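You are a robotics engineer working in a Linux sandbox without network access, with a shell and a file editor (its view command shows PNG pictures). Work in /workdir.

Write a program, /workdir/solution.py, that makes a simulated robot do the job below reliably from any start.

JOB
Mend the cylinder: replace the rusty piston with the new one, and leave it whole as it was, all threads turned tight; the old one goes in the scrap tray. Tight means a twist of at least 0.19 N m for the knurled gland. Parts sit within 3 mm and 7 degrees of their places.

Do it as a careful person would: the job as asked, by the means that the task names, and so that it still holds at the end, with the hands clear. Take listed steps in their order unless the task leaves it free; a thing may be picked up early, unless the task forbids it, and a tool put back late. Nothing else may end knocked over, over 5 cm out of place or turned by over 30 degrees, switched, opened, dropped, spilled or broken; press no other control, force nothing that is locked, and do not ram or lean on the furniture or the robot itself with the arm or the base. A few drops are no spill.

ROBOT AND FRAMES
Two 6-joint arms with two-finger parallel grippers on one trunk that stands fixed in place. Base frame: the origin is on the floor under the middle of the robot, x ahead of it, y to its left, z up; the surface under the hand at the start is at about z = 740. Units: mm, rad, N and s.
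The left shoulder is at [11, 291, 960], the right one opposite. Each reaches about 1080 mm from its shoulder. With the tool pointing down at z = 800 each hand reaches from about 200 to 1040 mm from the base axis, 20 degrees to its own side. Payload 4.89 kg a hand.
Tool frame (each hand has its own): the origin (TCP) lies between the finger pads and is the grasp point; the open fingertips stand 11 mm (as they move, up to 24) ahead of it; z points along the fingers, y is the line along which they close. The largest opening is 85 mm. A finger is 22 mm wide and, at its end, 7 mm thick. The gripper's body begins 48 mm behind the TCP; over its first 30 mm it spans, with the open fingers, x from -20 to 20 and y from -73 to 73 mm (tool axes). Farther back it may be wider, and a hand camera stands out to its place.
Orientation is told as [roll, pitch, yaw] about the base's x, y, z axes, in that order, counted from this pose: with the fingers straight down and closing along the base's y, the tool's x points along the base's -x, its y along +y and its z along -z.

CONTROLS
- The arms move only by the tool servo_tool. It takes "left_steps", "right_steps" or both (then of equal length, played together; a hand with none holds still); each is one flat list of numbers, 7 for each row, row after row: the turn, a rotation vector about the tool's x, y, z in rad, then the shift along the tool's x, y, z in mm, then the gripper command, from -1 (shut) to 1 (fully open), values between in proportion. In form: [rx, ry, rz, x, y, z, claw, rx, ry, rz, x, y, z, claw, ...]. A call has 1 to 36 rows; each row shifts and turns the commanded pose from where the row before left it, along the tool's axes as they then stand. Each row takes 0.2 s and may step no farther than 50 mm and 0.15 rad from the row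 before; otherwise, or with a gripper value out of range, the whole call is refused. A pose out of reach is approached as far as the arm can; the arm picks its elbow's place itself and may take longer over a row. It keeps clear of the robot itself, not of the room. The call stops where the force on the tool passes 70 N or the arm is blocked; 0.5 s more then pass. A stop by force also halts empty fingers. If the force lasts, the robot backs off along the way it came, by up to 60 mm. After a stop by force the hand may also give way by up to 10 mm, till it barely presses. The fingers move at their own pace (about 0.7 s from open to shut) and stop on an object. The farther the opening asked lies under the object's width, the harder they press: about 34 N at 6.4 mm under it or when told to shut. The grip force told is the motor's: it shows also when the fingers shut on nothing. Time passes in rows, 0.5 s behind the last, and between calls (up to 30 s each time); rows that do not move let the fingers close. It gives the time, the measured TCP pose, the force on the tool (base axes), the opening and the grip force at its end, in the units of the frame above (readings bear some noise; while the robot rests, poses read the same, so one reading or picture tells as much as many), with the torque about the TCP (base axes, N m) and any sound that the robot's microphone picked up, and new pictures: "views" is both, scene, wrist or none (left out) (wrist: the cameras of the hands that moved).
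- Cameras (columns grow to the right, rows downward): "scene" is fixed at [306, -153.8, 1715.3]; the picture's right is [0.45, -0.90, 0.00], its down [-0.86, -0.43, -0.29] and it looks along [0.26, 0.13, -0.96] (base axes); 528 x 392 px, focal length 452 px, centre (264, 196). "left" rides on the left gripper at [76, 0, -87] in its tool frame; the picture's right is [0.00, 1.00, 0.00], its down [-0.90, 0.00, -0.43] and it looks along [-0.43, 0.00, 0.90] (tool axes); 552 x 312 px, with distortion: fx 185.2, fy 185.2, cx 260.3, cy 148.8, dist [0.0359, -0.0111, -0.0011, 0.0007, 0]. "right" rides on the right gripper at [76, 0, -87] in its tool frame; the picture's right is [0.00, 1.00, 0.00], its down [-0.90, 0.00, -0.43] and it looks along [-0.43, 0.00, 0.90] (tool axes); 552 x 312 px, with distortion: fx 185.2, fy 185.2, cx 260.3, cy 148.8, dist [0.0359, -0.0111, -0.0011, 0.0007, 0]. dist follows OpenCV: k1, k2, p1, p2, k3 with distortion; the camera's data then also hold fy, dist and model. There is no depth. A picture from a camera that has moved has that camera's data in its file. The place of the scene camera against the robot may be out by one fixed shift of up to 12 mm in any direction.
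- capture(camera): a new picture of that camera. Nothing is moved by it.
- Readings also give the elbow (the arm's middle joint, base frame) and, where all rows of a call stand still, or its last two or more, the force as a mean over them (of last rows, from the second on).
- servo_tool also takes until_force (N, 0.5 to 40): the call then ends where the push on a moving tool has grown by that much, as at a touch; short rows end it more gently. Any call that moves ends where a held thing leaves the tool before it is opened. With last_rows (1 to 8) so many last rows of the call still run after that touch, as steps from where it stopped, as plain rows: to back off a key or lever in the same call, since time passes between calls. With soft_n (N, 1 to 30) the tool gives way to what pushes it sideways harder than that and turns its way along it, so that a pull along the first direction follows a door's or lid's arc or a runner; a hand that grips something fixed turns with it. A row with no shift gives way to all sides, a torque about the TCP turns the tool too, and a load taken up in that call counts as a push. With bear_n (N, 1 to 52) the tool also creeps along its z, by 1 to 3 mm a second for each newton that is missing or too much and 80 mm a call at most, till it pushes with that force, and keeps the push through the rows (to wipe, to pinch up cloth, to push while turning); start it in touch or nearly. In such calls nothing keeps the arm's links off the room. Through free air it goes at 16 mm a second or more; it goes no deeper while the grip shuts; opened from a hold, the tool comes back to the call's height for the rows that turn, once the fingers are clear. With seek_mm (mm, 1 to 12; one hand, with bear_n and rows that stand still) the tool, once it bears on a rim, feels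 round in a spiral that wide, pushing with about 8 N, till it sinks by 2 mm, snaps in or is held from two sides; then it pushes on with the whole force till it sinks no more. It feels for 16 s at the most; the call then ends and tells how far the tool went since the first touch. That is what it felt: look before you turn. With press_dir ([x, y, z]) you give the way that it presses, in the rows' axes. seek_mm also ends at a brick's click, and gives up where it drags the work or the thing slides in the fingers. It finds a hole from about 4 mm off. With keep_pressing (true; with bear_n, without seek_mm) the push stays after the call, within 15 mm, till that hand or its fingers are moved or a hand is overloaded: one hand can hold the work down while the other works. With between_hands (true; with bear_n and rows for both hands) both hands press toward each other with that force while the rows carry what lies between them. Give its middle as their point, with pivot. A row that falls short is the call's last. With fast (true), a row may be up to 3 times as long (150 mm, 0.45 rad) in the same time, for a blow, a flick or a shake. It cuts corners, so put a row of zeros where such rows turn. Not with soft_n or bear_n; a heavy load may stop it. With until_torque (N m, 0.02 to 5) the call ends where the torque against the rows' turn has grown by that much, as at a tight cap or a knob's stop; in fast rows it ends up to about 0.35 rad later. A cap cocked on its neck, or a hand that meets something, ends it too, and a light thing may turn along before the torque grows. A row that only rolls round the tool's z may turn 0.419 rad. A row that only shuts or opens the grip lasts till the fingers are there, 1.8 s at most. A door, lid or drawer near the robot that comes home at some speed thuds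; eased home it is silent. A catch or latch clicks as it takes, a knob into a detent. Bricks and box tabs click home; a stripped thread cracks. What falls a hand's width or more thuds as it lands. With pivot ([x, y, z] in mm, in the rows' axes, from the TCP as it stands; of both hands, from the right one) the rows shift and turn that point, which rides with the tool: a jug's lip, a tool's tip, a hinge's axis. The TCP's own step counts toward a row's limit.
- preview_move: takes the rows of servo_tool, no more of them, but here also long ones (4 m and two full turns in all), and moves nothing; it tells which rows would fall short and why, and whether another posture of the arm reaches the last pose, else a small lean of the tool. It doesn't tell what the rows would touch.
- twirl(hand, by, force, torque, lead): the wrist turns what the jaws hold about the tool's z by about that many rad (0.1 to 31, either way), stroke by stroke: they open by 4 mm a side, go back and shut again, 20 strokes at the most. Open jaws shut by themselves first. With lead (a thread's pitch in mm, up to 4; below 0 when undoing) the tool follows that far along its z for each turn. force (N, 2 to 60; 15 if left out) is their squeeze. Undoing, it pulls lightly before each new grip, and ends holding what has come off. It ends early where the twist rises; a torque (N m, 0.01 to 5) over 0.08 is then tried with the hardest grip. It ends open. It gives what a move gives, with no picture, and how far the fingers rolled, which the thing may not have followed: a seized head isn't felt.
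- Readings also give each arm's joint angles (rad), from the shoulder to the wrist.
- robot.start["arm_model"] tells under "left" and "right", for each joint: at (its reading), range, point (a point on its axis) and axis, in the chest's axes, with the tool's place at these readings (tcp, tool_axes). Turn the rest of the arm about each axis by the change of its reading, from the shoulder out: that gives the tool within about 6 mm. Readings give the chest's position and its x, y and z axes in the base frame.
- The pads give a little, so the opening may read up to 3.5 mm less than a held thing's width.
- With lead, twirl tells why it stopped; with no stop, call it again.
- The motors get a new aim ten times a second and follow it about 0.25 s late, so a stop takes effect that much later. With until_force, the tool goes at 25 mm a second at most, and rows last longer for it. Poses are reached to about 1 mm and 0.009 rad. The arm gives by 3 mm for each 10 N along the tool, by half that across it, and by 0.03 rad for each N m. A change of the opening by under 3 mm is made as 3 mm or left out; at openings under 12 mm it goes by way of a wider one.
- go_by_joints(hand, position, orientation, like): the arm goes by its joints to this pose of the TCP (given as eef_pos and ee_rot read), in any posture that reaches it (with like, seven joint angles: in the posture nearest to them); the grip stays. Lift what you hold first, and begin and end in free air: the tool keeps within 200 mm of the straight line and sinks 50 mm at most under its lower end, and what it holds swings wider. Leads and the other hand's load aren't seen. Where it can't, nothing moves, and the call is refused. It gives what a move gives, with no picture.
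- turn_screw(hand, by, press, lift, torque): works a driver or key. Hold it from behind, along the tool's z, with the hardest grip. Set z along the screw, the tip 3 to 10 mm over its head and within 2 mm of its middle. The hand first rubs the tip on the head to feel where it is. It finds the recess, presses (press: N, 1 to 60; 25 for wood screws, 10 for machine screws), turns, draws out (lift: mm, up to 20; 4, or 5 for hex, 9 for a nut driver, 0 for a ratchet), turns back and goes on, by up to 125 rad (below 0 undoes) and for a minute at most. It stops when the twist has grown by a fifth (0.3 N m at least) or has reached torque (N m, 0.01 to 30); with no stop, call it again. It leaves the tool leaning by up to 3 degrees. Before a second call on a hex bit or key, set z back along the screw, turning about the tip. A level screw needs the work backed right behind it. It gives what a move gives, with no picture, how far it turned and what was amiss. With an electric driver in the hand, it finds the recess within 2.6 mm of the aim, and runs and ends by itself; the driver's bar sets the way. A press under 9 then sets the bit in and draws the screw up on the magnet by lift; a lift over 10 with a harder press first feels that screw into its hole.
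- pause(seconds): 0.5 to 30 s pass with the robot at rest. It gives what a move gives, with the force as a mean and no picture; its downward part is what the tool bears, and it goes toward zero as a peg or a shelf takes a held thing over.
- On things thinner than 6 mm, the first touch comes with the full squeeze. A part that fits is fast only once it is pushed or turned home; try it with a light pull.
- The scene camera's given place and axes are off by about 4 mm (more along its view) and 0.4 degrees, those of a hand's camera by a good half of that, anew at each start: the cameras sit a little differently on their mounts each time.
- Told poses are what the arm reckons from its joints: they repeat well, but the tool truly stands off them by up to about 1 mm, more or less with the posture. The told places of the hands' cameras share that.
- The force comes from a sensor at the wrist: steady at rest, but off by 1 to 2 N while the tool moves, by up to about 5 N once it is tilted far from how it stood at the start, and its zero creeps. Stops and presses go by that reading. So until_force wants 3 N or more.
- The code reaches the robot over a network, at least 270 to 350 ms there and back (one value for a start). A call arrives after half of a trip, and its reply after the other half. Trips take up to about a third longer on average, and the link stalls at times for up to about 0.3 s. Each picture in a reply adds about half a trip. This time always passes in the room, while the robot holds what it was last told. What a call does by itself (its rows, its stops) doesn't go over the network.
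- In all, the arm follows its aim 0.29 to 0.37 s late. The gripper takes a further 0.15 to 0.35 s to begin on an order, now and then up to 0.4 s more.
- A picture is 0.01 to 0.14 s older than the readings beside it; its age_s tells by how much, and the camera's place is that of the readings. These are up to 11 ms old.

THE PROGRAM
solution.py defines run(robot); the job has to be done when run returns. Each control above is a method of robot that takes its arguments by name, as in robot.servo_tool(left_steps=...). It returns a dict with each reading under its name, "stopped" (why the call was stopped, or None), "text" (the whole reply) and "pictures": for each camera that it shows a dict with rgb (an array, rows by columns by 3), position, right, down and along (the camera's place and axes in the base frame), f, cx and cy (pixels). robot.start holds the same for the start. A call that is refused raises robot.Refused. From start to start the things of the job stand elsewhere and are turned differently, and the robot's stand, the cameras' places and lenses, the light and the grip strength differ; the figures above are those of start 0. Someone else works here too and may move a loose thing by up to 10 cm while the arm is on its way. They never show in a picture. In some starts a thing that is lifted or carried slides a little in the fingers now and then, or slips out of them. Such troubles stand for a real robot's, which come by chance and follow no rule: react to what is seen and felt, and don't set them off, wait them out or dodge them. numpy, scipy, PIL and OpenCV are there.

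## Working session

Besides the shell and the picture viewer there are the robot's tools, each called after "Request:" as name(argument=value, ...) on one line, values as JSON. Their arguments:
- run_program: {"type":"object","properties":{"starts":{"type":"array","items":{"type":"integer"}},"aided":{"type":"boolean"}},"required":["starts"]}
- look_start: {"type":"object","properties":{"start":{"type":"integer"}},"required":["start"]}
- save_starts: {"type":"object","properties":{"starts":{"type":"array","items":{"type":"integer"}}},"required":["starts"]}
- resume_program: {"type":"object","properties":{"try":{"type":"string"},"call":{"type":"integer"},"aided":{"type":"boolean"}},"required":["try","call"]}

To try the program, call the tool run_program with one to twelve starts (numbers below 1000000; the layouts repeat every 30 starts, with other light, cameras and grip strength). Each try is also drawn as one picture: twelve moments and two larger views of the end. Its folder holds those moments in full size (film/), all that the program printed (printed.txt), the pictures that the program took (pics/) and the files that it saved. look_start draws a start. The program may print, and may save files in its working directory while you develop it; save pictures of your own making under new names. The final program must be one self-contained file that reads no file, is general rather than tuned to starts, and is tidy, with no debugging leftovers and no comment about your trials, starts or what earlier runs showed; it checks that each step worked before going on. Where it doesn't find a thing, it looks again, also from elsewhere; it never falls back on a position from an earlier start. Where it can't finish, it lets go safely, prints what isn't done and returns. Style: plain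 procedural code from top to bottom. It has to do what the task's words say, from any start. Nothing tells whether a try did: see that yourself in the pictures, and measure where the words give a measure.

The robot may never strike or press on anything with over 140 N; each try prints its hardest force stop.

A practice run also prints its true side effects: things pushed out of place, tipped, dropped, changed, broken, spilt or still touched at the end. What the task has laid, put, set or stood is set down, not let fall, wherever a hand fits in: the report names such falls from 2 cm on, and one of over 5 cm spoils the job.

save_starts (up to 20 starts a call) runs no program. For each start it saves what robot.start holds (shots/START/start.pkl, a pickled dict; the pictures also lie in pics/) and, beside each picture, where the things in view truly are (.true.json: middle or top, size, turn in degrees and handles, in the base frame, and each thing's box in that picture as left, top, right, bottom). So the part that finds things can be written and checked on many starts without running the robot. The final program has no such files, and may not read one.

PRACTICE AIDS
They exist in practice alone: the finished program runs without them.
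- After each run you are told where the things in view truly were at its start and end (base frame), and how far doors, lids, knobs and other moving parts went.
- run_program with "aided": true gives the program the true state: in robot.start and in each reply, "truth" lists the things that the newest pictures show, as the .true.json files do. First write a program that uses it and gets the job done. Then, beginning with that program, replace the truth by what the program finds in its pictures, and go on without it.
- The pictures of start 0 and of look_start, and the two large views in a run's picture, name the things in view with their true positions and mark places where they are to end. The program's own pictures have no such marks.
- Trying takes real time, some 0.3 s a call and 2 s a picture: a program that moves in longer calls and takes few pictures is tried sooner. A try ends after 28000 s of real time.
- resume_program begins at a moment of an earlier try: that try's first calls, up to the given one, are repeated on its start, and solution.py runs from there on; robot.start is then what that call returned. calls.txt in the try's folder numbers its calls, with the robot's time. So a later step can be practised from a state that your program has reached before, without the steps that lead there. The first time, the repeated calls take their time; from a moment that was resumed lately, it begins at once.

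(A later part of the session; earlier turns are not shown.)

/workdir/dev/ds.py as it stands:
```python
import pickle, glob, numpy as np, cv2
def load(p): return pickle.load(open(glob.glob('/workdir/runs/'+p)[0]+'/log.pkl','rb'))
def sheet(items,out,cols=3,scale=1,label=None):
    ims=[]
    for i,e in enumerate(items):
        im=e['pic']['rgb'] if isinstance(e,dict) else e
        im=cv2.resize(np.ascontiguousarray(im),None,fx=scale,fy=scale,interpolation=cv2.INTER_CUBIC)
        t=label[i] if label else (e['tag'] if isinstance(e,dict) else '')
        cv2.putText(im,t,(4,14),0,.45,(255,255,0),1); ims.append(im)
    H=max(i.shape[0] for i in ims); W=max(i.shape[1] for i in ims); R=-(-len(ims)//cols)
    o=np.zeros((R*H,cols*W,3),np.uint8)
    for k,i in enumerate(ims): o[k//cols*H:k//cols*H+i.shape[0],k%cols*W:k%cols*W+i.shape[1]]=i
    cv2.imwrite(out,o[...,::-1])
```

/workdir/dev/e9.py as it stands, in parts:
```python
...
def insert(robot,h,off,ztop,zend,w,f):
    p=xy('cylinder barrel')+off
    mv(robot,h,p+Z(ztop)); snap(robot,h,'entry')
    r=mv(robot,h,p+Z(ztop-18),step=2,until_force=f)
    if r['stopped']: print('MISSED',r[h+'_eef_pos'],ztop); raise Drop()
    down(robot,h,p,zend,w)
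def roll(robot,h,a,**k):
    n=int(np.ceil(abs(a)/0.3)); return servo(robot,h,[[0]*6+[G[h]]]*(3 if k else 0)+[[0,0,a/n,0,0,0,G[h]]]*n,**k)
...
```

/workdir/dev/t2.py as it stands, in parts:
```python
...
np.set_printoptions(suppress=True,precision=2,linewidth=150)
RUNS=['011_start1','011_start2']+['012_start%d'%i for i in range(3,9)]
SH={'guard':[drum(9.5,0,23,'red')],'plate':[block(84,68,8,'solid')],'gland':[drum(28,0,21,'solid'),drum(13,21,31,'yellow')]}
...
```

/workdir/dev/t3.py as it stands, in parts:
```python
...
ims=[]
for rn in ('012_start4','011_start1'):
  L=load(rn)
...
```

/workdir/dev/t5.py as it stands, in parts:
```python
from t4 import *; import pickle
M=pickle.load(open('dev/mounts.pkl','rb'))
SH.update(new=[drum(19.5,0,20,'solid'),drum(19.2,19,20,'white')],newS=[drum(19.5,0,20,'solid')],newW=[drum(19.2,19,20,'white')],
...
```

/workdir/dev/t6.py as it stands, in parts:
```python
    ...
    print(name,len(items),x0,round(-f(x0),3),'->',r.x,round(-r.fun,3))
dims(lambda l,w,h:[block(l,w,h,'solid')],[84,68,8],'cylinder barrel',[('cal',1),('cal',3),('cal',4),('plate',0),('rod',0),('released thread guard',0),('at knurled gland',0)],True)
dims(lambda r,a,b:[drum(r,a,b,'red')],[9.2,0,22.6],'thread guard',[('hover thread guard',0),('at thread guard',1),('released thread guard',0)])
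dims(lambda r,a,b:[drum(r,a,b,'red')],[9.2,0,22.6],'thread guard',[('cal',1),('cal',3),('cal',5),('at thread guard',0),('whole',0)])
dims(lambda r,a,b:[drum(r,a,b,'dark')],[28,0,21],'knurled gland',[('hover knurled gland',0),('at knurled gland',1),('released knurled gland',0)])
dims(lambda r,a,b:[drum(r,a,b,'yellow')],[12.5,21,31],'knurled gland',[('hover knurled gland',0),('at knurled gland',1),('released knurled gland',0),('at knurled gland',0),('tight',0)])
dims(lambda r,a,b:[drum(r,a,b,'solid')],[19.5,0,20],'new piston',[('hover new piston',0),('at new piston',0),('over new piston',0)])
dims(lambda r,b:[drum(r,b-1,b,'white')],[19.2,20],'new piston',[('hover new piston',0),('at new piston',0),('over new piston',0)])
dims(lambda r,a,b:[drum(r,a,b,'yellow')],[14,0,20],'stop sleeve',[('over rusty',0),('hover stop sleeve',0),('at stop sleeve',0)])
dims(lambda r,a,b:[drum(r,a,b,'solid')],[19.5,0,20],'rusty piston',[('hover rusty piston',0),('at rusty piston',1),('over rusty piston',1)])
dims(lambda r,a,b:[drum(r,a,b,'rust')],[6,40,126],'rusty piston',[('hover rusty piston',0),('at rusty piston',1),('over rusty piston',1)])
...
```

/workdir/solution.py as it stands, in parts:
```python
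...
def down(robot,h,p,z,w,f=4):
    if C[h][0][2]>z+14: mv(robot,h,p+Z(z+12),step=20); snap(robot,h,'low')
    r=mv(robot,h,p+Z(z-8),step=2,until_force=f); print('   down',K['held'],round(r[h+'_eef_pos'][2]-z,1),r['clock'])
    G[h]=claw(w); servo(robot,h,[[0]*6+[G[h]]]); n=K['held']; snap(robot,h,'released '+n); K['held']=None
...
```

```bash
cd /workdir; cat > dev/a_vision.py <<'E'
"""Mend the air cylinder: swap the rusty piston for the new one.

The right hand does the work and its camera does the looking. The guard and the gland come
off and are set aside, the pistons are swapped, the stop sleeve moves over to the new piston,
the gland and the guard go back on, and the rusty piston goes in the scrap tray.

A "place" is [x, y, z, yaw, tilt] of the middle of a thing's foot. Units: mm, rad, N, N m.
"""
import cv2
import numpy as np
from scipy.ndimage import map_coordinates
from scipy.optimize import least_squares
from scipy.spatial.transform import Rotation as Rot

TABLE = 740.0
TRAVEL = 935.0                      # height at which an empty hand clears all the parts
SHOULDER = np.array([60.0, -420.0])
LOOKOUTS = [(470, -40, 1130), (520, -260, 1070), (480, 170, 1070), (370, -80, 1070), (640, -40, 1080)]
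DOWN = np.diag([-1.0, 1.0, -1.0])
X, Y, Z, YAW, TILT = np.eye(5)
LEAN = np.pi / 6                    # a hand that leans this much gets past a rod and reaches farther
THREAD = 18.7                       # turn of the gland from resting on the barrel to tight
TIGHT = 0.31                        # twist to end on: the 0.19 asked for, thread friction and a margin

hand = {}                           # the right hand: readings, aim, what it holds, camera mount
where = {}                          # loose thing -> place
riding = {}                         # part -> (what it sits on, height above that one's foot)


class Stuck(Exception):
    """A step could not be done."""


class Dropped(Exception):
    """The held part has left the fingers."""


# ---------------------------------------------------------------- shapes

def prism(corners, bottom, top, colour):
    """Edge samples of an upright prism: point, normals of the two faces that meet there, weight."""
    ahead = np.roll(corners, -1, axis=0)
    width = np.linalg.norm(ahead - corners, axis=1)
    ones = np.ones(len(corners))
    side = np.cross(np.c_[ahead - corners, 0 * ones], [0, 0, 1]) / width[:, None]
    behind = np.roll(side, 1, axis=0)
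    bend = np.maximum(np.linalg.norm(np.cross(side, behind), axis=1), 0.1)
    edges = [np.c_[(corners + ahead) / 2, z * ones, side, np.outer(ones, [0, 0, up]), width]
             for z, up in ((bottom, -1), (top, 1))]
    levels = int(np.ceil((top - bottom) / 8))
    pitch = (top - bottom) / levels
    edges += [np.c_[corners, (bottom + pitch * (level + 0.5)) * ones, side, behind, pitch / bend]
              for level in range(levels)]
    return np.vstack(edges), colour


def drum(radius, bottom, top, colour=None):
    angles = np.arange(24) * np.pi / 12
    return prism(radius * np.c_[np.cos(angles), np.sin(angles)], bottom, top, colour)


def block(length, width, height, colour):
    corners = np.array([[-1, -1], [1, -1], [1, 1], [-1, 1], [-1, -1]]) * [length / 2, width / 2]
    sides = [np.linspace(a, b, 10, endpoint=False) for a, b in zip(corners, corners[1:])]
    return prism(np.vstack(sides), 0, height, colour)


# Solids without a colour are too much like the mat to be seen; they count only as obstacles.
SHAPES = {
    "barrel": [block(84.5, 68.5, 10, "grey"), drum(23, 10, 88)],
    "tray": [block(97, 168, 30, "red")],
    "guard": [drum(9.4, 1.5, 22, "red")],
    "gland": [drum(12.8, 22, 30, "yellow"), drum(28, 1, 20, "dark")],
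    "sleeve": [drum(13.7, 1, 19.5, "yellow")],
    "rusty piston": [drum(20, 4, 20, "solid"), drum(5.4, 40, 125.5, "rust")],
    "new piston": [drum(18.8, 18.5, 19.5, "white"), drum(20, 1, 18, "solid"), drum(6, 20, 126)],
}

# width: across the grip; grip: height of the TCP above the part's foot; opening: to get round it;
# entry, seat: height of its foot above the table where it meets the cylinder and where it is let go.
PARTS = {
    "guard": dict(width=19, grip=27, opening=45, entry=148, seat=130),
    "gland": dict(width=56, grip=28, opening=78, entry=138, seat=80.5),
    "sleeve": dict(width=28, grip=30, opening=48, entry=148, seat=81),
    "rusty piston": dict(width=12, grip=102, opening=45, entry=88, seat=22),
    "new piston": dict(width=12, grip=102, opening=45, entry=88, seat=22),
}


def turn_of(place):
    return Rot.from_euler("ZY", place[..., 3:]).as_matrix()


def place_of(name):
    if name not in riding:
        return where[name]
    carrier, height = riding[name]
    place = place_of(carrier)
    return place + np.r_[height * turn_of(place)[:, 2], 0, 0]


def base_of(name):
    """The loose thing that a part sits on, or else the part itself."""
    return base_of(riding[name][0]) if name in riding else name


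def look_of(name):
    """The coloured solids of a thing and of the parts that show on it."""
    shape = [solid for solid in SHAPES[name] if solid[1]]
    for part, (carrier, height) in riding.items():
        if carrier == name and "piston" not in part:
            shape += [(edges + height * np.eye(10)[2], colour) for edges, colour in SHAPES[part]]
    return shape


def obstacles(*but):
    """Points on all known things, without the named ones and what sits on them."""
    names = [name for name in [*where, *riding] if name not in but and base_of(name) not in but]
    return np.vstack([edges[:, :3] @ turn_of(place_of(name)).T + place_of(name)[:3]
                      for name in names for edges, _ in SHAPES[name]] + [np.zeros(3)])


# ---------------------------------------------------------------- seeing

def ramp(value, low, high):
    return np.clip((value - low) / (high - low), 0, 1)


def colours(rgb):
    """Soft colour masks. They are taken against the green mat, which cancels cast and exposure."""
    image = rgb.astype(np.float32) + 3
    r, g, b = image.transpose(2, 0, 1)
    greenness = np.where(g > 50, g * g / (r * b), 0)
    mat = np.median(image[greenness >= np.percentile(greenness, 65)], axis=0)
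    r, g, b = (image / mat).transpose(2, 0, 1)
    warm, cool, light = (r - g) / (r + g), (b - g) / (b + g), (r + g + b) / 3
    solid = ramp(np.hypot(warm, cool), 0.025, 0.085)
    masks = {
        "solid": solid,
        "grey": solid * ramp(warm, 0.3, 0.2) * ramp(warm, -0.1, 0.0),
        "white": solid * ramp(light, 1.1, 1.7),
        "dark": ramp(light, 0.8, 0.3),
        "red": ramp(warm, 0.25, 0.48) * ramp(cool, -0.35, -0.2),
        "yellow": ramp(cool, -0.15, -0.4) * ramp(warm, 0.5, 0.4),
        "rust": ramp(warm, 0.08, 0.25) * ramp(warm, 0.55, 0.45) * ramp(cool, 0.0, -0.1),
    }
    return {name: cv2.GaussianBlur(mask, (0, 0), 1.1) for name, mask in masks.items()}


def mounted(view, mount):
    """The view with its camera moved from the told pose by mount: a shift and a turn in its own axes."""
    axes = np.c_[view["right"], view["down"], view["along"]]
    return {**view, "eye": view["position"] + axes @ mount[:3],
            "axes": axes @ Rot.from_rotvec(mount[3:]).as_matrix()}


def look(robot):
    picture = robot.capture(camera="right")["pictures"]["right"]
    return mounted({**picture, **colours(picture["rgb"])}, hand["mount"])


def pixels(view, points):
    x, y, z = ((points - view["eye"]) @ view["axes"]).T
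    x, y = x / np.maximum(z, 1), y / np.maximum(z, 1)
    k1, k2, p1, p2, k3 = view["dist"]
    rr = np.minimum(x * x + y * y, 4)
    scale = 1 + rr * (k1 + rr * (k2 + rr * k3))
    u = view["cx"] + view["f"] * (x * scale + 2 * p1 * x * y + p2 * (rr + 2 * x * x))
    v = view["cy"] + view["fy"] * (y * scale + 2 * p2 * x * y + p1 * (rr + 2 * y * y))
    return np.array([v, u]) - 0.5


def shade(view, colour, points):
    """How much of a colour the picture shows at these points; nan outside the picture."""
    return map_coordinates(view[colour], pixels(view, points), order=1, cval=np.nan)


def contrast(view, shape, places, band=0.0):
    """For each place, how much more of its colours lies just inside the shape's outline than outside."""
    turns = turn_of(places)
    eyes = np.einsum("nji,nj->ni", turns, view["eye"] - places[:, :3])
    total = 0
    for edges, colour in shape:
        points, first, second, length = edges[:, :3], edges[:, 3:6], edges[:, 6:9], edges[:, 9]
        a = (points * first).sum(1) - eyes @ first.T
        b = (points * second).sum(1) - eyes @ second.T
        n, i = np.nonzero(a * b < 0)        # outline: one face looks toward the eye, the other away
        distance = np.linalg.norm(points[i] - eyes[n], axis=1)
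        out = np.abs(b[n, i, None]) * first[i] + np.abs(a[n, i, None]) * second[i]
        size = np.linalg.norm(out, axis=1)
        out *= (np.maximum(band, 1.4 * distance / view["f"]) / size)[:, None]
        out = np.einsum("nij,nj->ni", turns[n], out)
        at = np.einsum("nij,nj->ni", turns[n], points[i]) + places[n, :3]
        step = np.nan_to_num(shade(view, colour, at - out) - shade(view, colour, at + out))
        weight = length[i] * size / distance
        total += np.bincount(n, weight * step, len(places)) / np.bincount(n, weight, len(places))
    return total / len(shape)


def fit(views, shape, place, spans):
    """The best place within about these spans of a guess, and its contrast."""
    grid = np.stack(np.meshgrid(*[np.linspace(-1, 1, 5)] * len(spans)), -1).reshape(-1, len(spans)) @ spans
    for scale in 0.55 ** np.arange(7):
        places = place + scale * grid
        scores = np.mean([contrast(view, shape, places, 3 * scale) for view in views], axis=0)
        place = places[scores.argmax()]
    return place, scores.max()


def spans_of(name):
    return [7 * X, 7 * Y] + ([] if name in PARTS else [0.12 * YAW])


def search(views, name, near=None):
    """The best place for a thing that stands on the table: anywhere, or not far from near."""
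    shape = look_of(name)
    spots = np.mgrid[250:880:5, -480:440:5].reshape(2, -1).T
    if near is not None:
        spots = spots[np.linalg.norm(spots - near[:2], axis=1) < 140]
    edges, colour = shape[0]
    middles = np.c_[spots, np.full(len(spots), TABLE + edges[:, 2].mean())]
    hits = [shade({**view, colour: cv2.dilate(view[colour], np.ones((5, 5)))}, colour, middles) > 0.4 for view in views]
    spots = spots[np.sum(hits, axis=0) > (len(views) - 1) / 2]
    yaws = [0] if name in PARTS else np.arange(14) * np.pi / 14
    places = np.array([[x, y, TABLE, yaw, 0] for x, y in spots for yaw in yaws])
    if not len(places):
        return None, 0.0
    scores = np.concatenate([sum(contrast(view, shape, chunk, 4) for view in views)
                             for chunk in np.array_split(places, 1 + len(places) // 2000)])
    found = []
    for _ in range(4):
        best = places[scores.argmax()]
        found.append(fit(views, shape, best, spans_of(name)))
        scores[np.linalg.norm(places[:, :2] - best[:2], axis=1) < 20] = -1
    return max(found, key=lambda item: item[1])
E
cat > dev/t7.py <<'E'
import sys; sys.path.insert(0,'dev')
from ds import *; from a_vision import *; import json, time
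np.set_printoptions(suppress=True,precision=1,linewidth=150)
TN={'barrel':'cylinder barrel','tray':'scrap tray','new piston':'new piston','guard':'thread guard','gland':'knurled gland','sleeve':'stop sleeve','rusty piston':'rusty piston'}
def mk(pic,m=np.zeros(6)): return mounted({**pic,**colours(pic['rgb'])},m)
if __name__=='__main__':
  riding.update({'guard':('barrel',130),'gland':('barrel',76)})
  for s in range(30):
    T={}
    for f in glob.glob('shots/%d/**/*.true.json'%s,recursive=True):
        d=json.load(open(f)); d=d if isinstance(d,list) else d.get('things',d)
        T.update({t['name']:t for t in d if 'centre' in t})
    p=pickle.load(open('shots/%d/start.pkl'%s,'rb'))['pictures']; V=[mk(p['right']),mk(p['left'])]; o='%2d'%s; t0=time.time()
    for n in ('barrel','new piston','tray'):
        o+=' | '+n[:3]
        for vs in ([V[0]],[V[1]],V):
            q,sc=search(vs,n); e=np.linalg.norm(q[:2]-T[TN[n]]['centre'][:2]) if q is not None else 999
            o+=' %.2f%s'%(sc,' ' if e<12 else '*')
    print(o,round(time.time()-t0))
E
python3 dev/t7.py
```

```text
 0 | bar 0.59  0.63  0.58  | new 0.74  0.62  0.63  | tra 0.90  0.74  0.75  11
 1 | bar 0.63  0.70  0.65  | new 0.72  0.61  0.65  | tra 0.58  0.75  0.63  12
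 2 | bar 0.66  0.66  0.59  | new 0.62  0.60  0.58  | tra 0.81  0.64  0.72  7
 3 | bar 0.62  0.65  0.62  | new 0.74  0.61  0.62  | tra 0.83  0.71  0.71  9
 4 | bar 0.62  0.73  0.45  | new 0.65  0.45  0.37  | tra 0.84  0.74  0.53  11
 5 | bar 0.59  0.64  0.55  | new 0.71  0.58  0.60  | tra 0.73  0.63  0.67  10
 6 | bar 0.70  0.68  0.68  | new 0.38* 0.68  0.34  | tra 0.20* 0.72  0.47  8
 7 | bar 0.59  0.63  0.61  | new 0.81  0.58  0.69  | tra 0.52  0.72  0.60  12
 8 | bar 0.63  0.66  0.53  | new 0.56  0.54  0.48  | tra 0.79  0.68  0.59  11
 9 | bar 0.60  0.70  0.57  | new 0.71  0.59  0.61  | tra 0.72  0.75  0.71  13
10 | bar 0.60  0.69  0.63  | new 0.57  0.39  0.45  | tra 0.79  0.77  0.73  9
11 | bar 0.54  0.72  0.57  | new 0.72  0.58  0.61  | tra 0.88  0.71  0.77  12
12 | bar 0.67  0.65  0.64  | new 0.47  0.66  0.47  | tra 0.68  0.74  0.70  11
13 | bar 0.67  0.75  0.69  | new 0.61  0.41  0.51  | tra 0.73  0.81  0.74  6
14 | bar 0.15  0.64  0.38  | new 0.71  0.61  0.54  | tra 0.84  0.69  0.71  9
15 | bar 0.62  0.69  0.53  | new 0.42* 0.61  0.46  | tra 0.79  0.68  0.70  9
16 | bar 0.56  0.73  0.63  | new 0.80  0.75  0.72  | tra 0.67  0.54  0.47  12
17 | bar 0.57  0.71  0.58  | new 0.62  0.59  0.56  | tra 0.83  0.70  0.75  11
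18 | bar 0.58  0.66  0.53  | new 0.64  0.55  0.54  | tra 0.85  0.70  0.74  8
19 | bar 0.59  0.65  0.60  | new 0.60  0.56  0.54  | tra 0.81  0.72  0.74  11
20 | bar 0.66  0.64  0.61  | new 0.69  0.62  0.57  | tra 0.68  0.85  0.75  9
21 | bar 0.48  0.75  0.59  | new 0.60  0.55  0.56  | tra 0.79  0.84  0.81  8
22 | bar 0.61  0.73  0.57  | new 0.61  0.72  0.56  | tra 0.56  0.69  0.58  8
23 | bar 0.73  0.64  0.65  | new 0.38* 0.37* 0.28* | tra 0.28* 0.77  0.52  10
24 | bar 0.68  0.69  0.67  | new 0.78  0.55  0.67  | tra 0.78  0.72  0.72  9
25 | bar 0.58  0.61  0.42  | new 0.69  0.60  0.49  | tra 0.82  0.62  0.69  10
26 | bar 0.34  0.73  0.53  | new 0.62  0.61  0.61  | tra 0.88  0.70  0.74  9
27 | bar 0.56  0.76  0.53  | new 0.64  0.58  0.55  | tra 0.84  0.77  0.70  10
28 | bar 0.56  0.68  0.60  | new 0.57  0.35  0.44  | tra 0.90  0.70  0.69  11
29 | bar 0.55  0.71  0.61  | new 0.61  0.40  0.49  | tra 0.67  0.76  0.71  7
```

```bash
cd /workdir; cat > dev/t8.py <<'E'
from t7 import *; import a_vision as A
RUNS=['011_start1','011_start2']+['012_start%d'%i for i in range(3,9)]
DATA={rn:load(rn) for rn in RUNS}; M=pickle.load(open('dev/mounts.pkl','rb'))
def ev(name,tag,nth,rid={}):
    riding.clear(); riding.update(rid); T=[];F=[];E=[]
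    for rn in RUNS:
        es=[e for e in DATA[rn] if e['tag']==tag and e['cam']=='right']
        if len(es)<=nth: continue
        e=es[nth]; m,off=M[rn]; v=mk(e['pic'],m); t=e['known'][TN[name]]
        p0=np.r_[t['centre'][:2]+off[:2],740,np.radians(t['yaw']) if name not in PARTS else 0,0]
        p,s=fit([v],look_of(name),p0,spans_of(name)); T.append(s); y=e['pose'][1][:,1]; E.append((p-p0)[:3]@np.cross(y,[0,0,1]))
        # paint the thing out and search the rest
        pts=np.vstack([ed[:,:3]@turn_of(p).T+p[:3] for ed,_ in SHAPES[name]+look_of(name)]); h=cv2.convexHull(np.int32(pixels(v,pts)[::-1].T))
        mask=np.ones(v['red'].shape,np.float32); cv2.fillConvexPoly(mask,h,0); mask=cv2.erode(mask,np.ones((7,7)))
        w={**v,**{c:v[c]*mask for c in('solid','grey','white','dark','red','yellow','rust')}}
        F.append(search([w],name)[1])
    print('%-13s %-22s true %.2f-%.2f false'%(name,tag,min(T),max(T)),np.round(F,2).tolist(),'ex',np.array(E))
W={'guard':('barrel',130),'gland':('barrel',76)}; G={'gland':('barrel',76)}; S={'sleeve':('rusty piston',20)}
for a in [('barrel','over thread guard',0,W),('barrel','at thread guard',0,W),('barrel','over knurled gland',0,G),('barrel','at knurled gland',0,G),('barrel','entry',3,G),('barrel','over rusty piston',0),('barrel','at rusty piston',0),('barrel','entry',0),('barrel','entry',1),('barrel','entry',2),
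  ('guard','over thread guard',1),('guard','at thread guard',1),('gland','over knurled gland',1),('gland','at knurled gland',1),('new piston','over new piston',0),('new piston','at new piston',0),
  ('rusty piston','over rusty',0,S),('rusty piston','over stop sleeve',0,S),('rusty piston','at stop sleeve',0,S),('rusty piston','over rusty piston',1),('rusty piston','at rusty piston',1),('tray','carried',7)]: ev(*a)
E
time python3 dev/t8.py
```

```text
barrel        over thread guard      true 0.47-0.53 false [0.1, 0.09, 0.09, 0.12, 0.12, 0.12, 0.11, 0.12] ex [-0.1 -0.2 -0.4 -0.1 -0.2  0.2 -0.4 -0.2]
barrel        at thread guard        true 0.48-0.55 false [0.09, 0.07, 0.1, 0.12, 0.11, 0.09, 0.1, 0.11] ex [ 0.2  0.3 -0.2  0.2 -0.1  0.  -0.   0.1]
barrel        over knurled gland     true 0.49-0.54 false [0.18, 0.15, 0.13, 0.14, 0.13, 0.16, 0.15, 0.15] ex [0.3 0.4 0.2 0.1 0.5 0.4 0.4 0.2]
barrel        at knurled gland       true 0.51-0.55 false [0.13, 0.12, 0.13, 0.14, 0.09, 0.14, 0.13, 0.08] ex [ 0.5  0.6  0.   0.2  0.2 -0.1 -0.   0.3]
barrel        entry                  true 0.47-0.51 false [0.13, 0.1, 0.12, 0.13, 0.15, 0.16] ex [ 0.2  1.4 -0.2  0.9  1.   0. ]
barrel        over rusty piston      true 0.48-0.56 false [0.36, 0.41, 0.29, 0.45, 0.36, 0.35, 0.43, 0.46] ex [-0.8  1.4  0.6 -0.6 -0.2  0.6  0.3  0.1]
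barrel        at rusty piston        true 0.49-0.53 false [0.3, 0.31, 0.26, 0.45, 0.33, 0.29, 0.39, 0.34] ex [-0.5  1.8  0.7 -0.3  0.1  0.7  0.4  0.6]
barrel        entry                  true 0.52-0.56 false [0.43, 0.28, 0.32, 0.35, 0.43, 0.47] ex [-1.1  0.8  0.5 -0.2  0.6 -0. ]
barrel        entry                  true 0.41-0.55 false [0.37, 0.31, 0.34, 0.43, 0.3, 0.35] ex [1.5 1.4 2.2 1.6 2.1 2. ]
barrel        entry                  true 0.49-0.55 false [0.31, 0.37, 0.3, 0.39, 0.35, 0.45] ex [-0.9  1.1  1.   0.9  0.7  0.2]
guard         over thread guard      true 0.72-0.75 false [0.83, 0.43, 0.46, 0.44, 0.65, 0.44] ex [-0.6  0.3  1.1  0.6  1.4  1. ]
guard         at thread guard        true 0.70-0.75 false [0.0, 0.32, 0.0, 0.46, 0.0, 0.0] ex [-0.4  0.3  0.3 -0.2  0.7  1. ]
gland         over knurled gland     true 0.53-0.59 false [0.26, 0.17, 0.2, 0.23, 0.29, 0.3] ex [-1.4 -0.3  0.4  0.   0.7  0.2]
gland         at knurled gland       true 0.57-0.62 false [0.07, 0.0, 0.0, 0.0, 0.0, 0.0] ex [-0.5  0.8  0.1  0.1  0.5  0.8]
new piston    over new piston        true 0.51-0.54 false [0.3, 0.24, 0.32, 0.35, 0.3, 0.37, 0.36] ex [-1.7 -0.1 -0.5 -1.4 -0.1  0.5 -0.7]
new piston    at new piston          true 0.52-0.56 false [0.26, 0.24, 0.28, 0.29, 0.25, 0.31, 0.31] ex [-1.2  0.5 -0.3 -0.6  0.4  0.4 -0.1]
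rusty piston  over rusty             true 0.49-0.55 false [0.22, 0.21, 0.2, 0.14, 0.22, 0.14] ex [-0.1  0.4  0.3  0.3  0.2  0.4]
rusty piston  over stop sleeve       true 0.56-0.61 false [0.13, 0.22, 0.14, 0.16, 0.17, 0.15] ex [-0.6 -0.9  0.   0.1  0.1 -0.6]
rusty piston  at stop sleeve         true 0.42-0.45 false [0.14, 0.14, 0.14, 0.13, 0.11, 0.14] ex [-0.2 -0.4 -0.9 -1.1 -0.3 -0.9]
rusty piston  over rusty piston      true 0.57-0.64 false [0.27, 0.31, 0.21, 0.31, 0.21, 0.27] ex [-0.5  0.7  0.1 -0.6  0.5  0.6]
rusty piston  at rusty piston        true 0.58-0.65 false [0.27, 0.12, 0.21, 0.19, 0.22, 0.17] ex [ 0.3  0.7  0.8 -0.   1.2  0.7]
tray          carried                true 0.58-0.63 false [0.07, 0.04, 0.06, 0.06, 0.06] ex [-1.3 -0.7  0.2  0.2  1. ]
real	2m2.390s
user	3m49.112s
sys	0m4.756s
```

```bash
cd /workdir
python3 - <<'E'
s=open('/workdir/dev/a_vision.py').read()
a=s.index('def mounted'); b=s.index('def pixels')
s=s[:a]+'''def look(robot):
    picture = robot.capture(camera="right")["pictures"]["right"]
    return {**picture, **colours(picture["rgb"])}


'''+s[b:]
s=s.replace('''((points - view["eye"]) @ view["axes"]).T''','''((points - view["position"]) @ np.c_[view["right"], view["down"], view["along"]]).T''').replace('view["eye"]','view["position"]')
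s=s.replace('from scipy.optimize import least_squares\n','').replace('from scipy.spatial.transform','from scipy.spatial.distance import cdist\nfrom scipy.spatial.transform')
s=s.replace('''"grey": solid * ramp(warm, 0.3, 0.2) * ramp(warm, -0.1, 0.0),''','''"dull": solid * ramp(warm, 0.45, 0.33),''')
s=s.replace('''[block(84.5, 68.5, 10, "grey"), drum(23, 10, 88)]''','''[block(84.5, 68.5, 10, "dull"), drum(23, 76, 88, "dull"), drum(23, 10, 76)]''')
s=s.replace('drum(20, 4, 20, "solid")','drum(20, 4, 20, "dull")').replace('drum(20, 1, 18, "solid")','drum(20, 1, 18, "dull")')
s=s.replace("readings, aim, what it holds, camera mount","its readings, its aim and what it holds")
s=s.replace('''hand = {}  ''','''SEEN = 0.28                         # least contrast that counts as seeing a thing

hand = {}  ''').replace("margin\n\nSEEN","margin\nSEEN")
s=s.replace('''    shape = [solid for solid in SHAPES[name] if solid[1]]
''','''    shape = [solid for solid in SHAPES[name] if solid[1]]
    if name == "barrel" and "gland" in riding:
        shape = shape[:1]
''')
s+='''

def sight(view, name):
    """Where a view shows a thing: at its known place or else not far from it. None if it doesn't."""
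    place, score = fit([view], look_of(name), where[name], spans_of(name))
    if score < 0.45:
        other, rival = search([view], name, near=where[name])
        if rival > score + 0.08:
            place, score = other, rival
    return place if score > SEEN else None
'''
open('/workdir/dev/a_vision.py','w').write(s)
E
cat > dev/b_motion.py <<'E'


# ---------------------------------------------------------------- moving

def attitude(yaw, lean=0.0):
    """Tool axes; a positive lean tips the fingers forward and brings the camera down."""
    return Rot.from_euler("ZY", [yaw, -lean]).as_matrix() @ DOWN


def note(reply):
    """Take in a reply. The aim, from which rows count, is kept within the arm's play of the reading."""
    point = np.array(reply["right_eef_pos"], float)
    axes = Rot.from_euler("xyz", reply["right_ee_rot"]).as_matrix() @ DOWN
    stray = Rot.from_matrix(hand.get("aim_axes", axes) @ axes.T).as_rotvec()
    aim_axes = Rot.from_rotvec(np.clip(stray, -0.006, 0.006)).as_matrix() @ axes
    middle = reply["right_joint angles"][0]         # yaw at the middle of the wrist's travel
    yaw = np.arctan2(-aim_axes[0, 1], aim_axes[1, 1])
    hand.update(point=point, axes=axes, aim_axes=aim_axes, middle=middle,
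                aim=point + np.clip(hand.get("aim", point) - point, -0.7, 0.7),
                yaw=middle + (yaw - middle + np.pi) % (2 * np.pi) - np.pi, lean=np.arcsin(-axes[2, 0]),
                push=reply["right_wrist_force"][2], twist=reply["right_torque"][2],
                opening=reply["right_opening"])


def play(robot, rows, **options):
    """Run rows of [turn, shift]; gives why they were stopped, or None."""
    for first in range(0, len(rows), 36):
        batch = np.array(rows[first:first + 36], float)
        steps = np.c_[batch, np.full(len(batch), hand["jaws"] / 42.5 - 1)]
        reply = robot.servo_tool(right_steps=steps.ravel().tolist(), views="none", **options)
        for row in batch:
            hand["aim"] = hand["aim"] + hand["aim_axes"] @ row[3:]
            hand["aim_axes"] = hand["aim_axes"] @ Rot.from_rotvec(row[:3]).as_matrix()
        note(reply)
        if hand["held"] and ("left the tool" in (reply["stopped"] or "")
                             or hand["opening"] < PARTS[hand["held"]]["width"] - 6):
            raise Dropped
        if reply["stopped"]:
            return reply["stopped"]
    return None


def move(robot, point, yaw=None, lean=None, step=30.0, **options):
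    """Go in a straight line; tells whether the touch that options ask for ended it."""
    if yaw is None:
        yaw, lean = hand["yaw"], hand["wanted_lean"]
    goal = np.r_[point, yaw, lean]
    hand["wanted_lean"] = lean
    for _ in range(2):
        start = np.r_[hand["aim"], hand["yaw"], hand["lean"]]
        count = max(np.linalg.norm((goal - start)[:3]) / step, np.abs(goal - start)[3:].sum() / 0.13, 1)
        at, axes, rows = hand["aim"], hand["aim_axes"], []
        for pose in np.linspace(start, goal, int(np.ceil(count)) + 1)[1:]:
            turned = attitude(*pose[3:])
            rows.append(np.r_[Rot.from_matrix(axes.T @ turned).as_rotvec(), axes.T @ (pose[:3] - at)])
            at, axes = pose[:3], turned
        stopped = play(robot, rows, **options)
        if stopped and not options:
            raise Stuck(f"the arm was stopped ({stopped})")
        if stopped or np.linalg.norm(hand["point"] - point) < 2:
            return bool(stopped)
    if np.linalg.norm(hand["point"] - point) > 6:
        raise Stuck("a place is out of the arm's reach")
    return False


def shift_up(robot, by, **options):
    return move(robot, hand["aim"] + [0, 0, by], **options)


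def roll(robot, by, **options):
    """Turn the upright hand about its axis, anticlockwise as seen from above."""
    count = max(int(np.ceil(abs(by) / 0.3)), 1)
    return play(robot, [np.zeros(6)] * (3 if options else 0) + [[0, 0, -by / count, 0, 0, 0]] * count, **options)


def jaws(robot, opening):
    hand["jaws"] = opening
    play(robot, [np.zeros(6)])


def hover(robot, spot, yaw, lean=0.0):
    """Rise above all that is in the way and bring the hand, or the foot of what it holds, over a spot."""
    things = obstacles(hand["held"])
    in_way = cdist(things[:, :2], np.linspace(hand["aim"][:2], spot, 40)).min(axis=1) < 50
    height = max(TRAVEL, things[in_way, 2].max(initial=TABLE) + 22 + np.linalg.norm(hand["hold"]))
    if hand["aim"][2] < height - 2:
        shift_up(robot, height - hand["aim"][2], step=15)
    move(robot, np.r_[spot - (attitude(yaw, lean) @ hand["hold"])[:2], height], yaw, lean)


def foot():
    """Where the foot of the held part is."""
    return hand["point"] + hand["axes"] @ hand["hold"]


def lower(robot, height, force=5.0):
    """Lower the held part's foot to a height, the last stretch slowly; tells whether it touched."""
    drop = foot()[2] - height
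    if drop > 30 and shift_up(robot, 26 - drop, until_force=force):
        return True
    return shift_up(robot, height - foot()[2], step=2, until_force=force)


def roomy_yaw(point, hold, lean, opening, *ignored):
    """The yaw nearest to straight ahead at which the hand, holding something at a point, has room."""
    balls = np.array([[x, side * y, z, radius] for side in (-1, 1) for x, y, z, radius in (
        (0, opening / 2 + 2, 10, 12), (0, opening / 2 + 12, -20, 16), (0, 52, -60, 22), (0, 15, -65, 22),
        (0, 0, -120, 45), (0, 0, -190, 55), (76, 20, -95, 26))])
    things = obstacles(*ignored)

    def merit(yaw):
        centres = point + (balls[:, :3] - hold) @ attitude(yaw, lean).T
        return min((cdist(centres, things) - balls[:, 3:]).min(), 15) - abs(yaw)

    return max(np.arange(-1.5, 2.3, 0.25), key=merit)
E
cat > dev/c_job.py <<'E'


# ---------------------------------------------------------------- finding things

def look_from(robot, point):
    """A view of the table from high up."""
    if hand["aim"][2] < TRAVEL + 60:
        shift_up(robot, TRAVEL + 60 - hand["aim"][2])
    if not hand["held"]:
        hand["jaws"] = 85
    move(robot, np.array(point, float), 0.0, 0.0, step=45)
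    return look(robot)


def look_round(robot, names, first=0):
    """Search the whole table for things, from one lookout after another."""
    best = dict.fromkeys(names, SEEN)
    for point in np.roll(LOOKOUTS, -first, axis=0):
        view = look_from(robot, point)
        for name in names:
            place, score = search([view], name)
            if score > best[name]:
                best[name], where[name] = score, place
        if min(best.values()) > 0.48:
            return
    for name in names:
        if best[name] == SEEN:
            raise Stuck(f"the {name} is nowhere to be seen")


def locate(robot, name):
    """Measure a thing's place from two opposite sides, which cancels the errors of the camera."""
    for attempt in range(6):
        guess = where[name]
        hover(robot, guess[:2], -np.pi / 2)
        one = sight(look(robot), name)
        roll(robot, np.pi)
        two = sight(look(robot), name)
        if one is None or two is None or np.linalg.norm((one - two)[:2]) > 20:
            if two is None or attempt % 2:
                look_round(robot, [name], attempt)
            else:
                where[name] = two
            continue
        where[name] = np.r_[(one + two)[:3] / 2, two[3:]]
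        if np.linalg.norm((where[name] - guess)[:2]) < 12:
            return
    raise Stuck(f"the {name} can't be made out")


def free_spot(robot):
    """Look the table over, note what has been moved, and choose a clear spot near the cylinder."""
    view = look_from(robot, LOOKOUTS[0])
    for name in where:
        place = sight(view, name)
        if place is not None and np.linalg.norm((place - where[name])[:2]) > 20:
            where[name] = place
    grid = np.mgrid[280:800:5, -460:400:5]
    spots = grid.reshape(2, -1).T
    clear = shade(view, "solid", np.c_[spots, np.full(len(spots), TABLE)]) < 0.6
    clear &= cdist(spots, obstacles()[::4, :2]).min(axis=1) > 5
    room = 5 * cv2.distanceTransform(np.pad(clear.reshape(grid.shape[1:]), 1).astype(np.uint8), cv2.DIST_L2, 5)
    merit = np.minimum(room[1:-1, 1:-1].ravel(), 80) - 0.08 * np.linalg.norm(spots - where["barrel"][:2], axis=1)
    merit[np.linalg.norm(spots - SHOULDER, axis=1) > 780] = -np.inf
    return spots[merit.argmax()].astype(float)


# ---------------------------------------------------------------- handling parts

def grasp(robot, name, lean=0.0):
    """Shut the fingers on a part where it stands or sits."""
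    part = PARTS[name]
    hold = attitude(0, lean).T @ [10 * np.sin(lean), 0, -part["grip"]]
    for _ in range(3):
        hand["jaws"] = part["opening"]
        locate(robot, base_of(name))
        point = place_of(name)[:3]
        yaw = roomy_yaw(point, hold, lean, part["opening"], base_of(name))
        point = point - attitude(yaw, lean) @ hold
        hand["jaws"] = part["opening"]
        hover(robot, point[:2], yaw, lean)
        if not move(robot, point, until_force=6):
            jaws(robot, 0)
            if abs(hand["opening"] - part["width"]) < 4:
                return
            jaws(robot, part["opening"])
    raise Stuck(f"the {name} can't be gripped")


def take(robot, name, lean=0.0):
    grasp(robot, name, lean)
    where[name] = place_of(name)
    riding.pop(name, None)
    hand.update(held=name, hold=hand["axes"].T @ (where[name][:3] - hand["point"]) * [1, 0, 1])


def release(robot, height=None):
    """Open the fingers: the part stands on the table, or sits on the barrel at a height."""
    name = hand["held"]
    where[name] = np.r_[foot()[:2], TABLE, 0, 0]
    if height:
        del where[name]
        riding[name] = ("barrel", height)
    hand.update(held=None, hold=np.zeros(3))
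    jaws(robot, PARTS[name]["opening"])


def set_down(robot, spot, lean=0.0):
    name = hand["held"]
    hover(robot, spot, roomy_yaw(np.r_[spot, TABLE], hand["hold"], lean, PARTS[name]["opening"], name), lean)
    if not lower(robot, TABLE - 15) or foot()[2] > TABLE + 25:
        raise Stuck(f"the {name} can't be set down")
    release(robot)


def set_aside(robot, name):
    for _ in range(5):
        try:
            spot = free_spot(robot)
            take(robot, name)
            set_down(robot, spot)
            return
        except Dropped:
            find_dropped(robot)
    raise Stuck(f"the {name} keeps slipping")


def insert(robot, lean):
    """Lower the held part into or onto the cylinder, feeling round for the way; tells whether it is home."""
    name = hand["held"]
    part = PARTS[name]
    locate(robot, "barrel")
    axis = where["barrel"][:2]
    yaw = roomy_yaw(np.r_[axis, TABLE + part["seat"]], hand["hold"], lean, part["opening"], name, "barrel")
    hover(robot, axis, yaw, lean)
    along, across = attitude(yaw)[:2, 0], attitude(yaw)[:2, 1]
    above = hand["aim"].copy()
    for a, b in ((0, 0), (2, 0), (-2, 0), (0, 2), (0, -2), (4, 0), (-4, 0)):
        move(robot, np.r_[above[:2] + a * along + b * across, hand["aim"][2]], yaw, lean)
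        if lower(robot, TABLE + part["entry"] - 8, 7) or lower(robot, TABLE + part["seat"] - 12):
            if foot()[2] - TABLE - part["seat"] < 0.7 * (part["entry"] - part["seat"]):
                return True
        else:
            return False
        shift_up(robot, 8)
    return False


def install(robot, name, lean=0.0):
    for _ in range(5):
        try:
            take(robot, name, lean)
            origin = where[name][:2]
            if insert(robot, lean):
                release(robot, 42 if name == "sleeve" else PARTS[name]["seat"])
                return
            set_down(robot, origin, lean)
        except Dropped:
            find_dropped(robot)
    raise Stuck(f"the {name} won't go in")


def find_dropped(robot):
    name = hand["held"]
    print(f"The {name} slipped out of the fingers.")
    where[name] = np.r_[foot()[:2], TABLE, 0, 0]
    over_barrel = np.linalg.norm((where[name] - where["barrel"])[:2]) < 5
    hand.update(held=None, hold=np.zeros(3))
    jaws(robot, 85)
    if over_barrel:
        del where[name]
        riding[name] = ("barrel", PARTS[name]["seat"])


# ---------------------------------------------------------------- the thread

def regrip(robot, yaw, height):
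    """Let go of the gland, wind the wrist to a yaw and grip again; gives the twist read while free."""
    if hand["push"] > 3:
        play(robot, [[0, 0, 0, 0, 0, -0.45 * hand["push"]]])
    if hand["opening"] < 64:
        jaws(robot, 70)
    move(robot, np.r_[where["barrel"][:2], TABLE + height + PARTS["gland"]["grip"]], step=5)
    roll(robot, yaw - hand["yaw"])
    zero = hand["twist"]
    jaws(robot, 0)
    if abs(hand["opening"] - PARTS["gland"]["width"]) > 4:
        raise Stuck("the gland isn't between the fingers")
    return zero


def unscrew(robot):
    """Undo the gland. The barrel stands free, so the hand presses it on the table while it turns."""
    grasp(robot, "gland")
    zero = hand["twist"]
    for _ in range(4):
        roll(robot, 0.4, bear_n=20)
        if abs(hand["twist"] - zero) < 0.17:
            break
    else:
        raise Stuck("the gland doesn't come loose")
    for stroke in range(7):
        regrip(robot, hand["middle"] - 2.6, 76.5 + min(1.2 * stroke, 4))
        roll(robot, 5.2, bear_n=5)
        if stroke >= 3:
            regrip(robot, 0.0, PARTS["gland"]["seat"])
            fast = shift_up(robot, 8, step=2, until_force=7)
            shift_up(robot, -12, step=2, until_force=5 + 6 * fast)
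            if not fast:
                riding["gland"] = ("barrel", PARTS["gland"]["seat"])
                jaws(robot, PARTS["gland"]["opening"])
                return
    raise Stuck("the gland doesn't come off its thread")


def screw_tight(robot):
    """Run the gland down in long strokes, then tighten it in small steps."""
    turned = 0.0
    for stroke in range(4):
        regrip(robot, hand["middle"] + 2.4, PARTS["gland"]["seat"] - 1.1 * stroke)
        start = hand["yaw"]
        stopped = roll(robot, -(THREAD - 0.7) / 4, bear_n=6, until_torque=0.13)
        turned += start - hand["yaw"]
        if stopped:
            break
    for stroke in range(5):
        zero = regrip(robot, hand["middle"] + 2.4, 77)
        twists = [0, 0]
        while hand["yaw"] > hand["middle"] - 2.4:
            step = 0.07 if twists[-1] > 0.1 else 0.14
            play(robot, [[0, 0, step, 0, 0, 0], np.zeros(6), np.zeros(6)], bear_n=13)
            turned += step
            twists.append(hand["twist"] - zero)
            if twists[-1] > TIGHT or 0.26 < twists[-3] > twists[-1] - 0.02:
                play(robot, [[0, 0, 0, 0, 0, -0.45 * hand["push"]]])
                jaws(robot, PARTS["gland"]["opening"])
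                riding["gland"] = ("barrel", 76)
                if turned < THREAD - 4:
                    raise Stuck("the gland went tight before it was home")
                return
    raise Stuck("the gland doesn't get tight")


# ---------------------------------------------------------------- the job

def scrap(robot, name):
    for _ in range(5):
        try:
            take(robot, name, LEAN)
            for _ in range(4):
                spot = where["tray"][:2]
                hover(robot, spot, np.arctan2(*(spot - SHOULDER)[::-1]), LEAN)
                place = sight(look(robot), "tray")
                if place is None:
                    look_round(robot, ["tray"])
                    continue
                where["tray"] = place
                if np.linalg.norm(place[:2] - spot) < 15:
                    break
            else:
                raise Stuck("the tray can't be made out")
            if not lower(robot, TABLE - 10) or foot()[2] > TABLE + 25:
                raise Stuck("the tray's floor wasn't felt")
            release(robot)
            return
        except Dropped:
            find_dropped(robot)
    raise Stuck(f"the {name} keeps slipping")


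def park_left_arm(robot):
    start = np.array(robot.start["left_eef_pos"], float)
    axes = Rot.from_euler("xyz", robot.start["left_ee_rot"]).as_matrix() @ DOWN
    row = np.r_[0, 0, 0, axes.T @ ([450, 520, 1120] - start) / 16, 1]
    note(robot.servo_tool(left_steps=np.tile(row, 16).tolist(), views="none"))


def run(robot):
    hand.clear()
    where.clear()
    riding.clear()
    hand.update(held=None, hold=np.zeros(3), jaws=85, wanted_lean=0.0)
    riding.update({"guard": ("barrel", 130), "gland": ("barrel", 76),
                   "rusty piston": ("barrel", 22), "sleeve": ("rusty piston", 20)})
    park_left_arm(robot)
    try:
        look_round(robot, ["barrel", "new piston", "tray"])
        set_aside(robot, "guard")
        unscrew(robot)
        set_aside(robot, "gland")
        set_aside(robot, "rusty piston")
        install(robot, "new piston")
        install(robot, "sleeve", LEAN)
        install(robot, "gland")
        screw_tight(robot)
        install(robot, "guard")
        scrap(robot, "rusty piston")
        look_from(robot, LOOKOUTS[0])
    except Stuck as trouble:
        print("Not done:", trouble)
E
cat > dev/hook.py <<'E'


# ---- dev hook
import sys, pickle, traceback
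np.set_printoptions(suppress=True, precision=1, linewidth=200)
TN={'barrel':'cylinder barrel','tray':'scrap tray','new piston':'new piston','guard':'thread guard','gland':'knurled gland','sleeve':'stop sleeve','rusty piston':'rusty piston'}
_LOG=[]; _K={}; _T={'t':0,'depth':0,'tag':'','calls':0}
def _fmt(a):
    if isinstance(a,np.ndarray): return str(np.round(a,2).tolist())
    if isinstance(a,float): return '%.2f'%a
    if isinstance(a,dict): return ''
    return str(a)
def _trace(name,after=None):
    f=globals()[name]
    def g(*a,**k):
        args=[x for x in a if not hasattr(x,'servo_tool')]
        print('%6.1f #%d'%(_T['t'],_T['calls']),'  '*_T['depth']+name,*map(_fmt,args)); _T['depth']+=1; old=_T['tag']; _T['tag']=name+' '+' '.join(x for x in args if isinstance(x,str))
        try: r=f(*a,**k)
        finally: _T['depth']-=1; _T['tag']=old
        if after: print('           '+'  '*_T['depth'],'->',after(r,*args))
        return r
    globals()[name]=g
def _err(n):
    t=_K.get(TN[n]); p=place_of(n)
    return '%s yaw %.0f'%(p[:3],np.degrees(p[3]))+(' err %s tyaw %s tilt %s'%(p[:2]-t['centre'][:2],t['yaw'],t['tilt']) if t else '')
_note=note
def note(reply):
    _T['t']=reply['clock']; _note(reply)
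    h=[l for l in reply['text'].split('\n') if l.startswith('heard')]
    if h: print('           HEARD',h)
_play=play
def play(robot,rows,**o):
    _T['calls']+=-(-len(rows)//36)
    if 'sabotage' in globals(): rows=sabotage(robot,rows,o)
    r=_play(robot,rows,**o)
    if r or 'bear_n' in o: print('           '+'  '*_T['depth'],'.',(r or '')[:14],o,'p',hand['point'],'foot %.1f'%(foot()[2]-TABLE),'yaw %.2f push %.1f twist %.2f op %.1f'%(hand['yaw'],hand['push'],hand['twist'],hand['opening']))
    return r
def look(robot):
    r=robot.capture(camera='right'); pic=r['pictures']['right']; _T['calls']+=1
    for t in r.get('truth') or []:
        if 'centre' in t: _K[t['name']]=t
    _LOG.append(dict(tag=_T['tag'],pic=pic,known=dict(_K),truth=r.get('truth'),where=dict(where),riding=dict(riding),hand=dict(hand),t=_T['t']))
    if hand['held'] and TN[hand['held']] in [t['name'] for t in r.get('truth') or []]:
        t=_K[TN[hand['held']]]; d=np.r_[t['centre'][:2],t['foot_top_z'][0]]-foot()
        if np.linalg.norm(d)>2.5 and hand['held']!='sleeve': print('           INHAND',hand['held'],d,'tilt',t['tilt'])
    return {**pic,**colours(pic['rgb'])}
_sight=sight
def sight(view,name):
    p=_sight(view,name); s=contrast(view,look_of(name),(where[name] if p is None else p)[None])[0]
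    if p is None or s<.42 or np.linalg.norm((p-where[name])[:2])>12: print('           '+'  '*_T['depth'],'sight',name,'pic',len(_LOG)-1,p,'%.2f'%s)
    return p
for _n in 'set_aside install scrap unscrew screw_tight find_dropped set_down stand_up'.split():
    if _n in globals(): _trace(_n)
_trace('locate',lambda r,n,*a:_err(n)); _trace('free_spot',lambda r:r); _trace('look_round',lambda r,ns,*a:[_err(n) for n in ns])
_trace('take',lambda r,*a:'hold %s yaw %.2f op %.1f'%(hand['hold'],hand['yaw'],hand['opening'])); _trace('insert',lambda r,*a:r)
_run=run
def run(robot):
    out=sys.stdout; sys.stdout=open('log.txt','w',buffering=1)
    try: _run(robot)
    except Exception: traceback.print_exc(file=sys.stdout)
    finally: print('END',_T['t']); pickle.dump(_LOG,open('log.pkl','wb')); sys.stdout=out
E
cat > dev/build.sh <<'E'
#!/bin/sh
cd /workdir; cat dev/a_vision.py dev/b_motion.py dev/c_job.py "$@" > solution.py; python3 -c "import ast;ast.parse(open('solution.py').read())" && wc -l solution.py
E
chmod +x dev/build.sh; dev/build.sh dev/hook.py
```

```text
718 solution.py
```

Request:
run_program(starts=[9], aided=true)

```text
start 9: the program ran to its end; ended at 227 s after 87 calls; force stops 0; side effects: cyl old rod is still touched; picture: runs/013_start9/film.png
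truly, at the start (base frame, mm): cylinder barrel middle [418.0, -210.0, 784.0], turned -129.0 degrees; new piston middle [584.0, -210.0, 803.0], turned 134.0 degrees; thread guard middle [418.0, -210.0, 881.0], turned -129.0 degrees; knurled gland middle [418.0, -210.0, 832.0], turned -129.0 degrees; rusty piston middle [418.0, -210.0, 825.0], turned -129.0 degrees; scrap tray top [511.0, -29.0, 744.0], turned 110.0 degrees; thick lobed hub middle [531.0, -495.0, 756.0], turned -90.0 degrees; scrap tray middle [511.0, -29.0, 755.0], turned -70.0 degrees; thin lobed hub middle [661.0, -494.0, 756.0], turned -55.0 degrees; leaflet middle [790.0, 34.0, 873.0], turned -97.0 degrees; flex disc middle [695.0, -625.0, 746.0], turned -90.0 degrees; spacer bush middle [505.0, -765.0, 748.0], turned -90.0 degrees; spacer bush middle [560.0, -765.0, 748.0], turned -90.0 degrees; flange screw middle [638.0, -757.0, 763.0], turned -90.0 degrees
truly, at the end (base frame, mm): cylinder barrel middle [471.0, -375.0, 784.0], turned -128.0 degrees; new piston middle [584.0, -210.0, 803.0], turned 134.0 degrees; stop sleeve middle [471.0, -377.0, 841.0], turned -122.0 degrees; thread guard middle [525.0, -300.0, 751.0], turned -129.0 degrees; knurled gland middle [371.0, -350.0, 755.0], turned 7.0 degrees; rusty piston middle [473.0, -379.0, 874.0], turned -122.0 degrees; scrap tray top [511.0, -29.0, 744.0], turned 110.0 degrees; thick lobed hub middle [531.0, -495.0, 756.0], turned -90.0 degrees; thin lobed hub middle [661.0, -494.0, 756.0], turned -55.0 degrees; flex disc middle [695.0, -625.0, 746.0], turned -90.0 degrees; brown box inner wall middle [375.0, 598.0, 741.0], turned to 0.0 degrees (shut 90.0, open 0.0); brown box wall top middle [375.0, 625.0, 741.0], turned to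 -0.0 degrees (shut 90.0, open 0.0); brown box right front ear middle [480.0, 651.0, 741.0], turned to -0.0 degrees (shut 90.0, open 0.0); brown box front wall middle [375.0, 653.0, 741.0], turned to -0.0 degrees (shut 90.0, open 0.0); scrap tray middle [511.0, -29.0, 755.0], turned -70.0 degrees; collar middle [564.0, 665.0, 748.0], turned -90.0 degrees
truly, parts that move: brown box inner wall turns from 90 (shut) to 0 (open) degrees: 0 at the start, 0 to 0 on the way, 0 at the end; brown box wall top turns from 90 (shut) to 0 (open) degrees: -0 at the start, -0 to -0 on the way, -0 at the end; brown box right front ear turns from 90 (shut) to 0 (open) degrees: -0 at the start, -0 to -0 on the way, -0 at the end; brown box front wall turns from 90 (shut) to 0 (open) degrees: -0 at the start, -0 to -0 on the way, -0 at the end; brown box left front ear turns from 90 (shut) to 0 (open) degrees: -0 at the start, -0 to -0 on the way, -0 at the end
```

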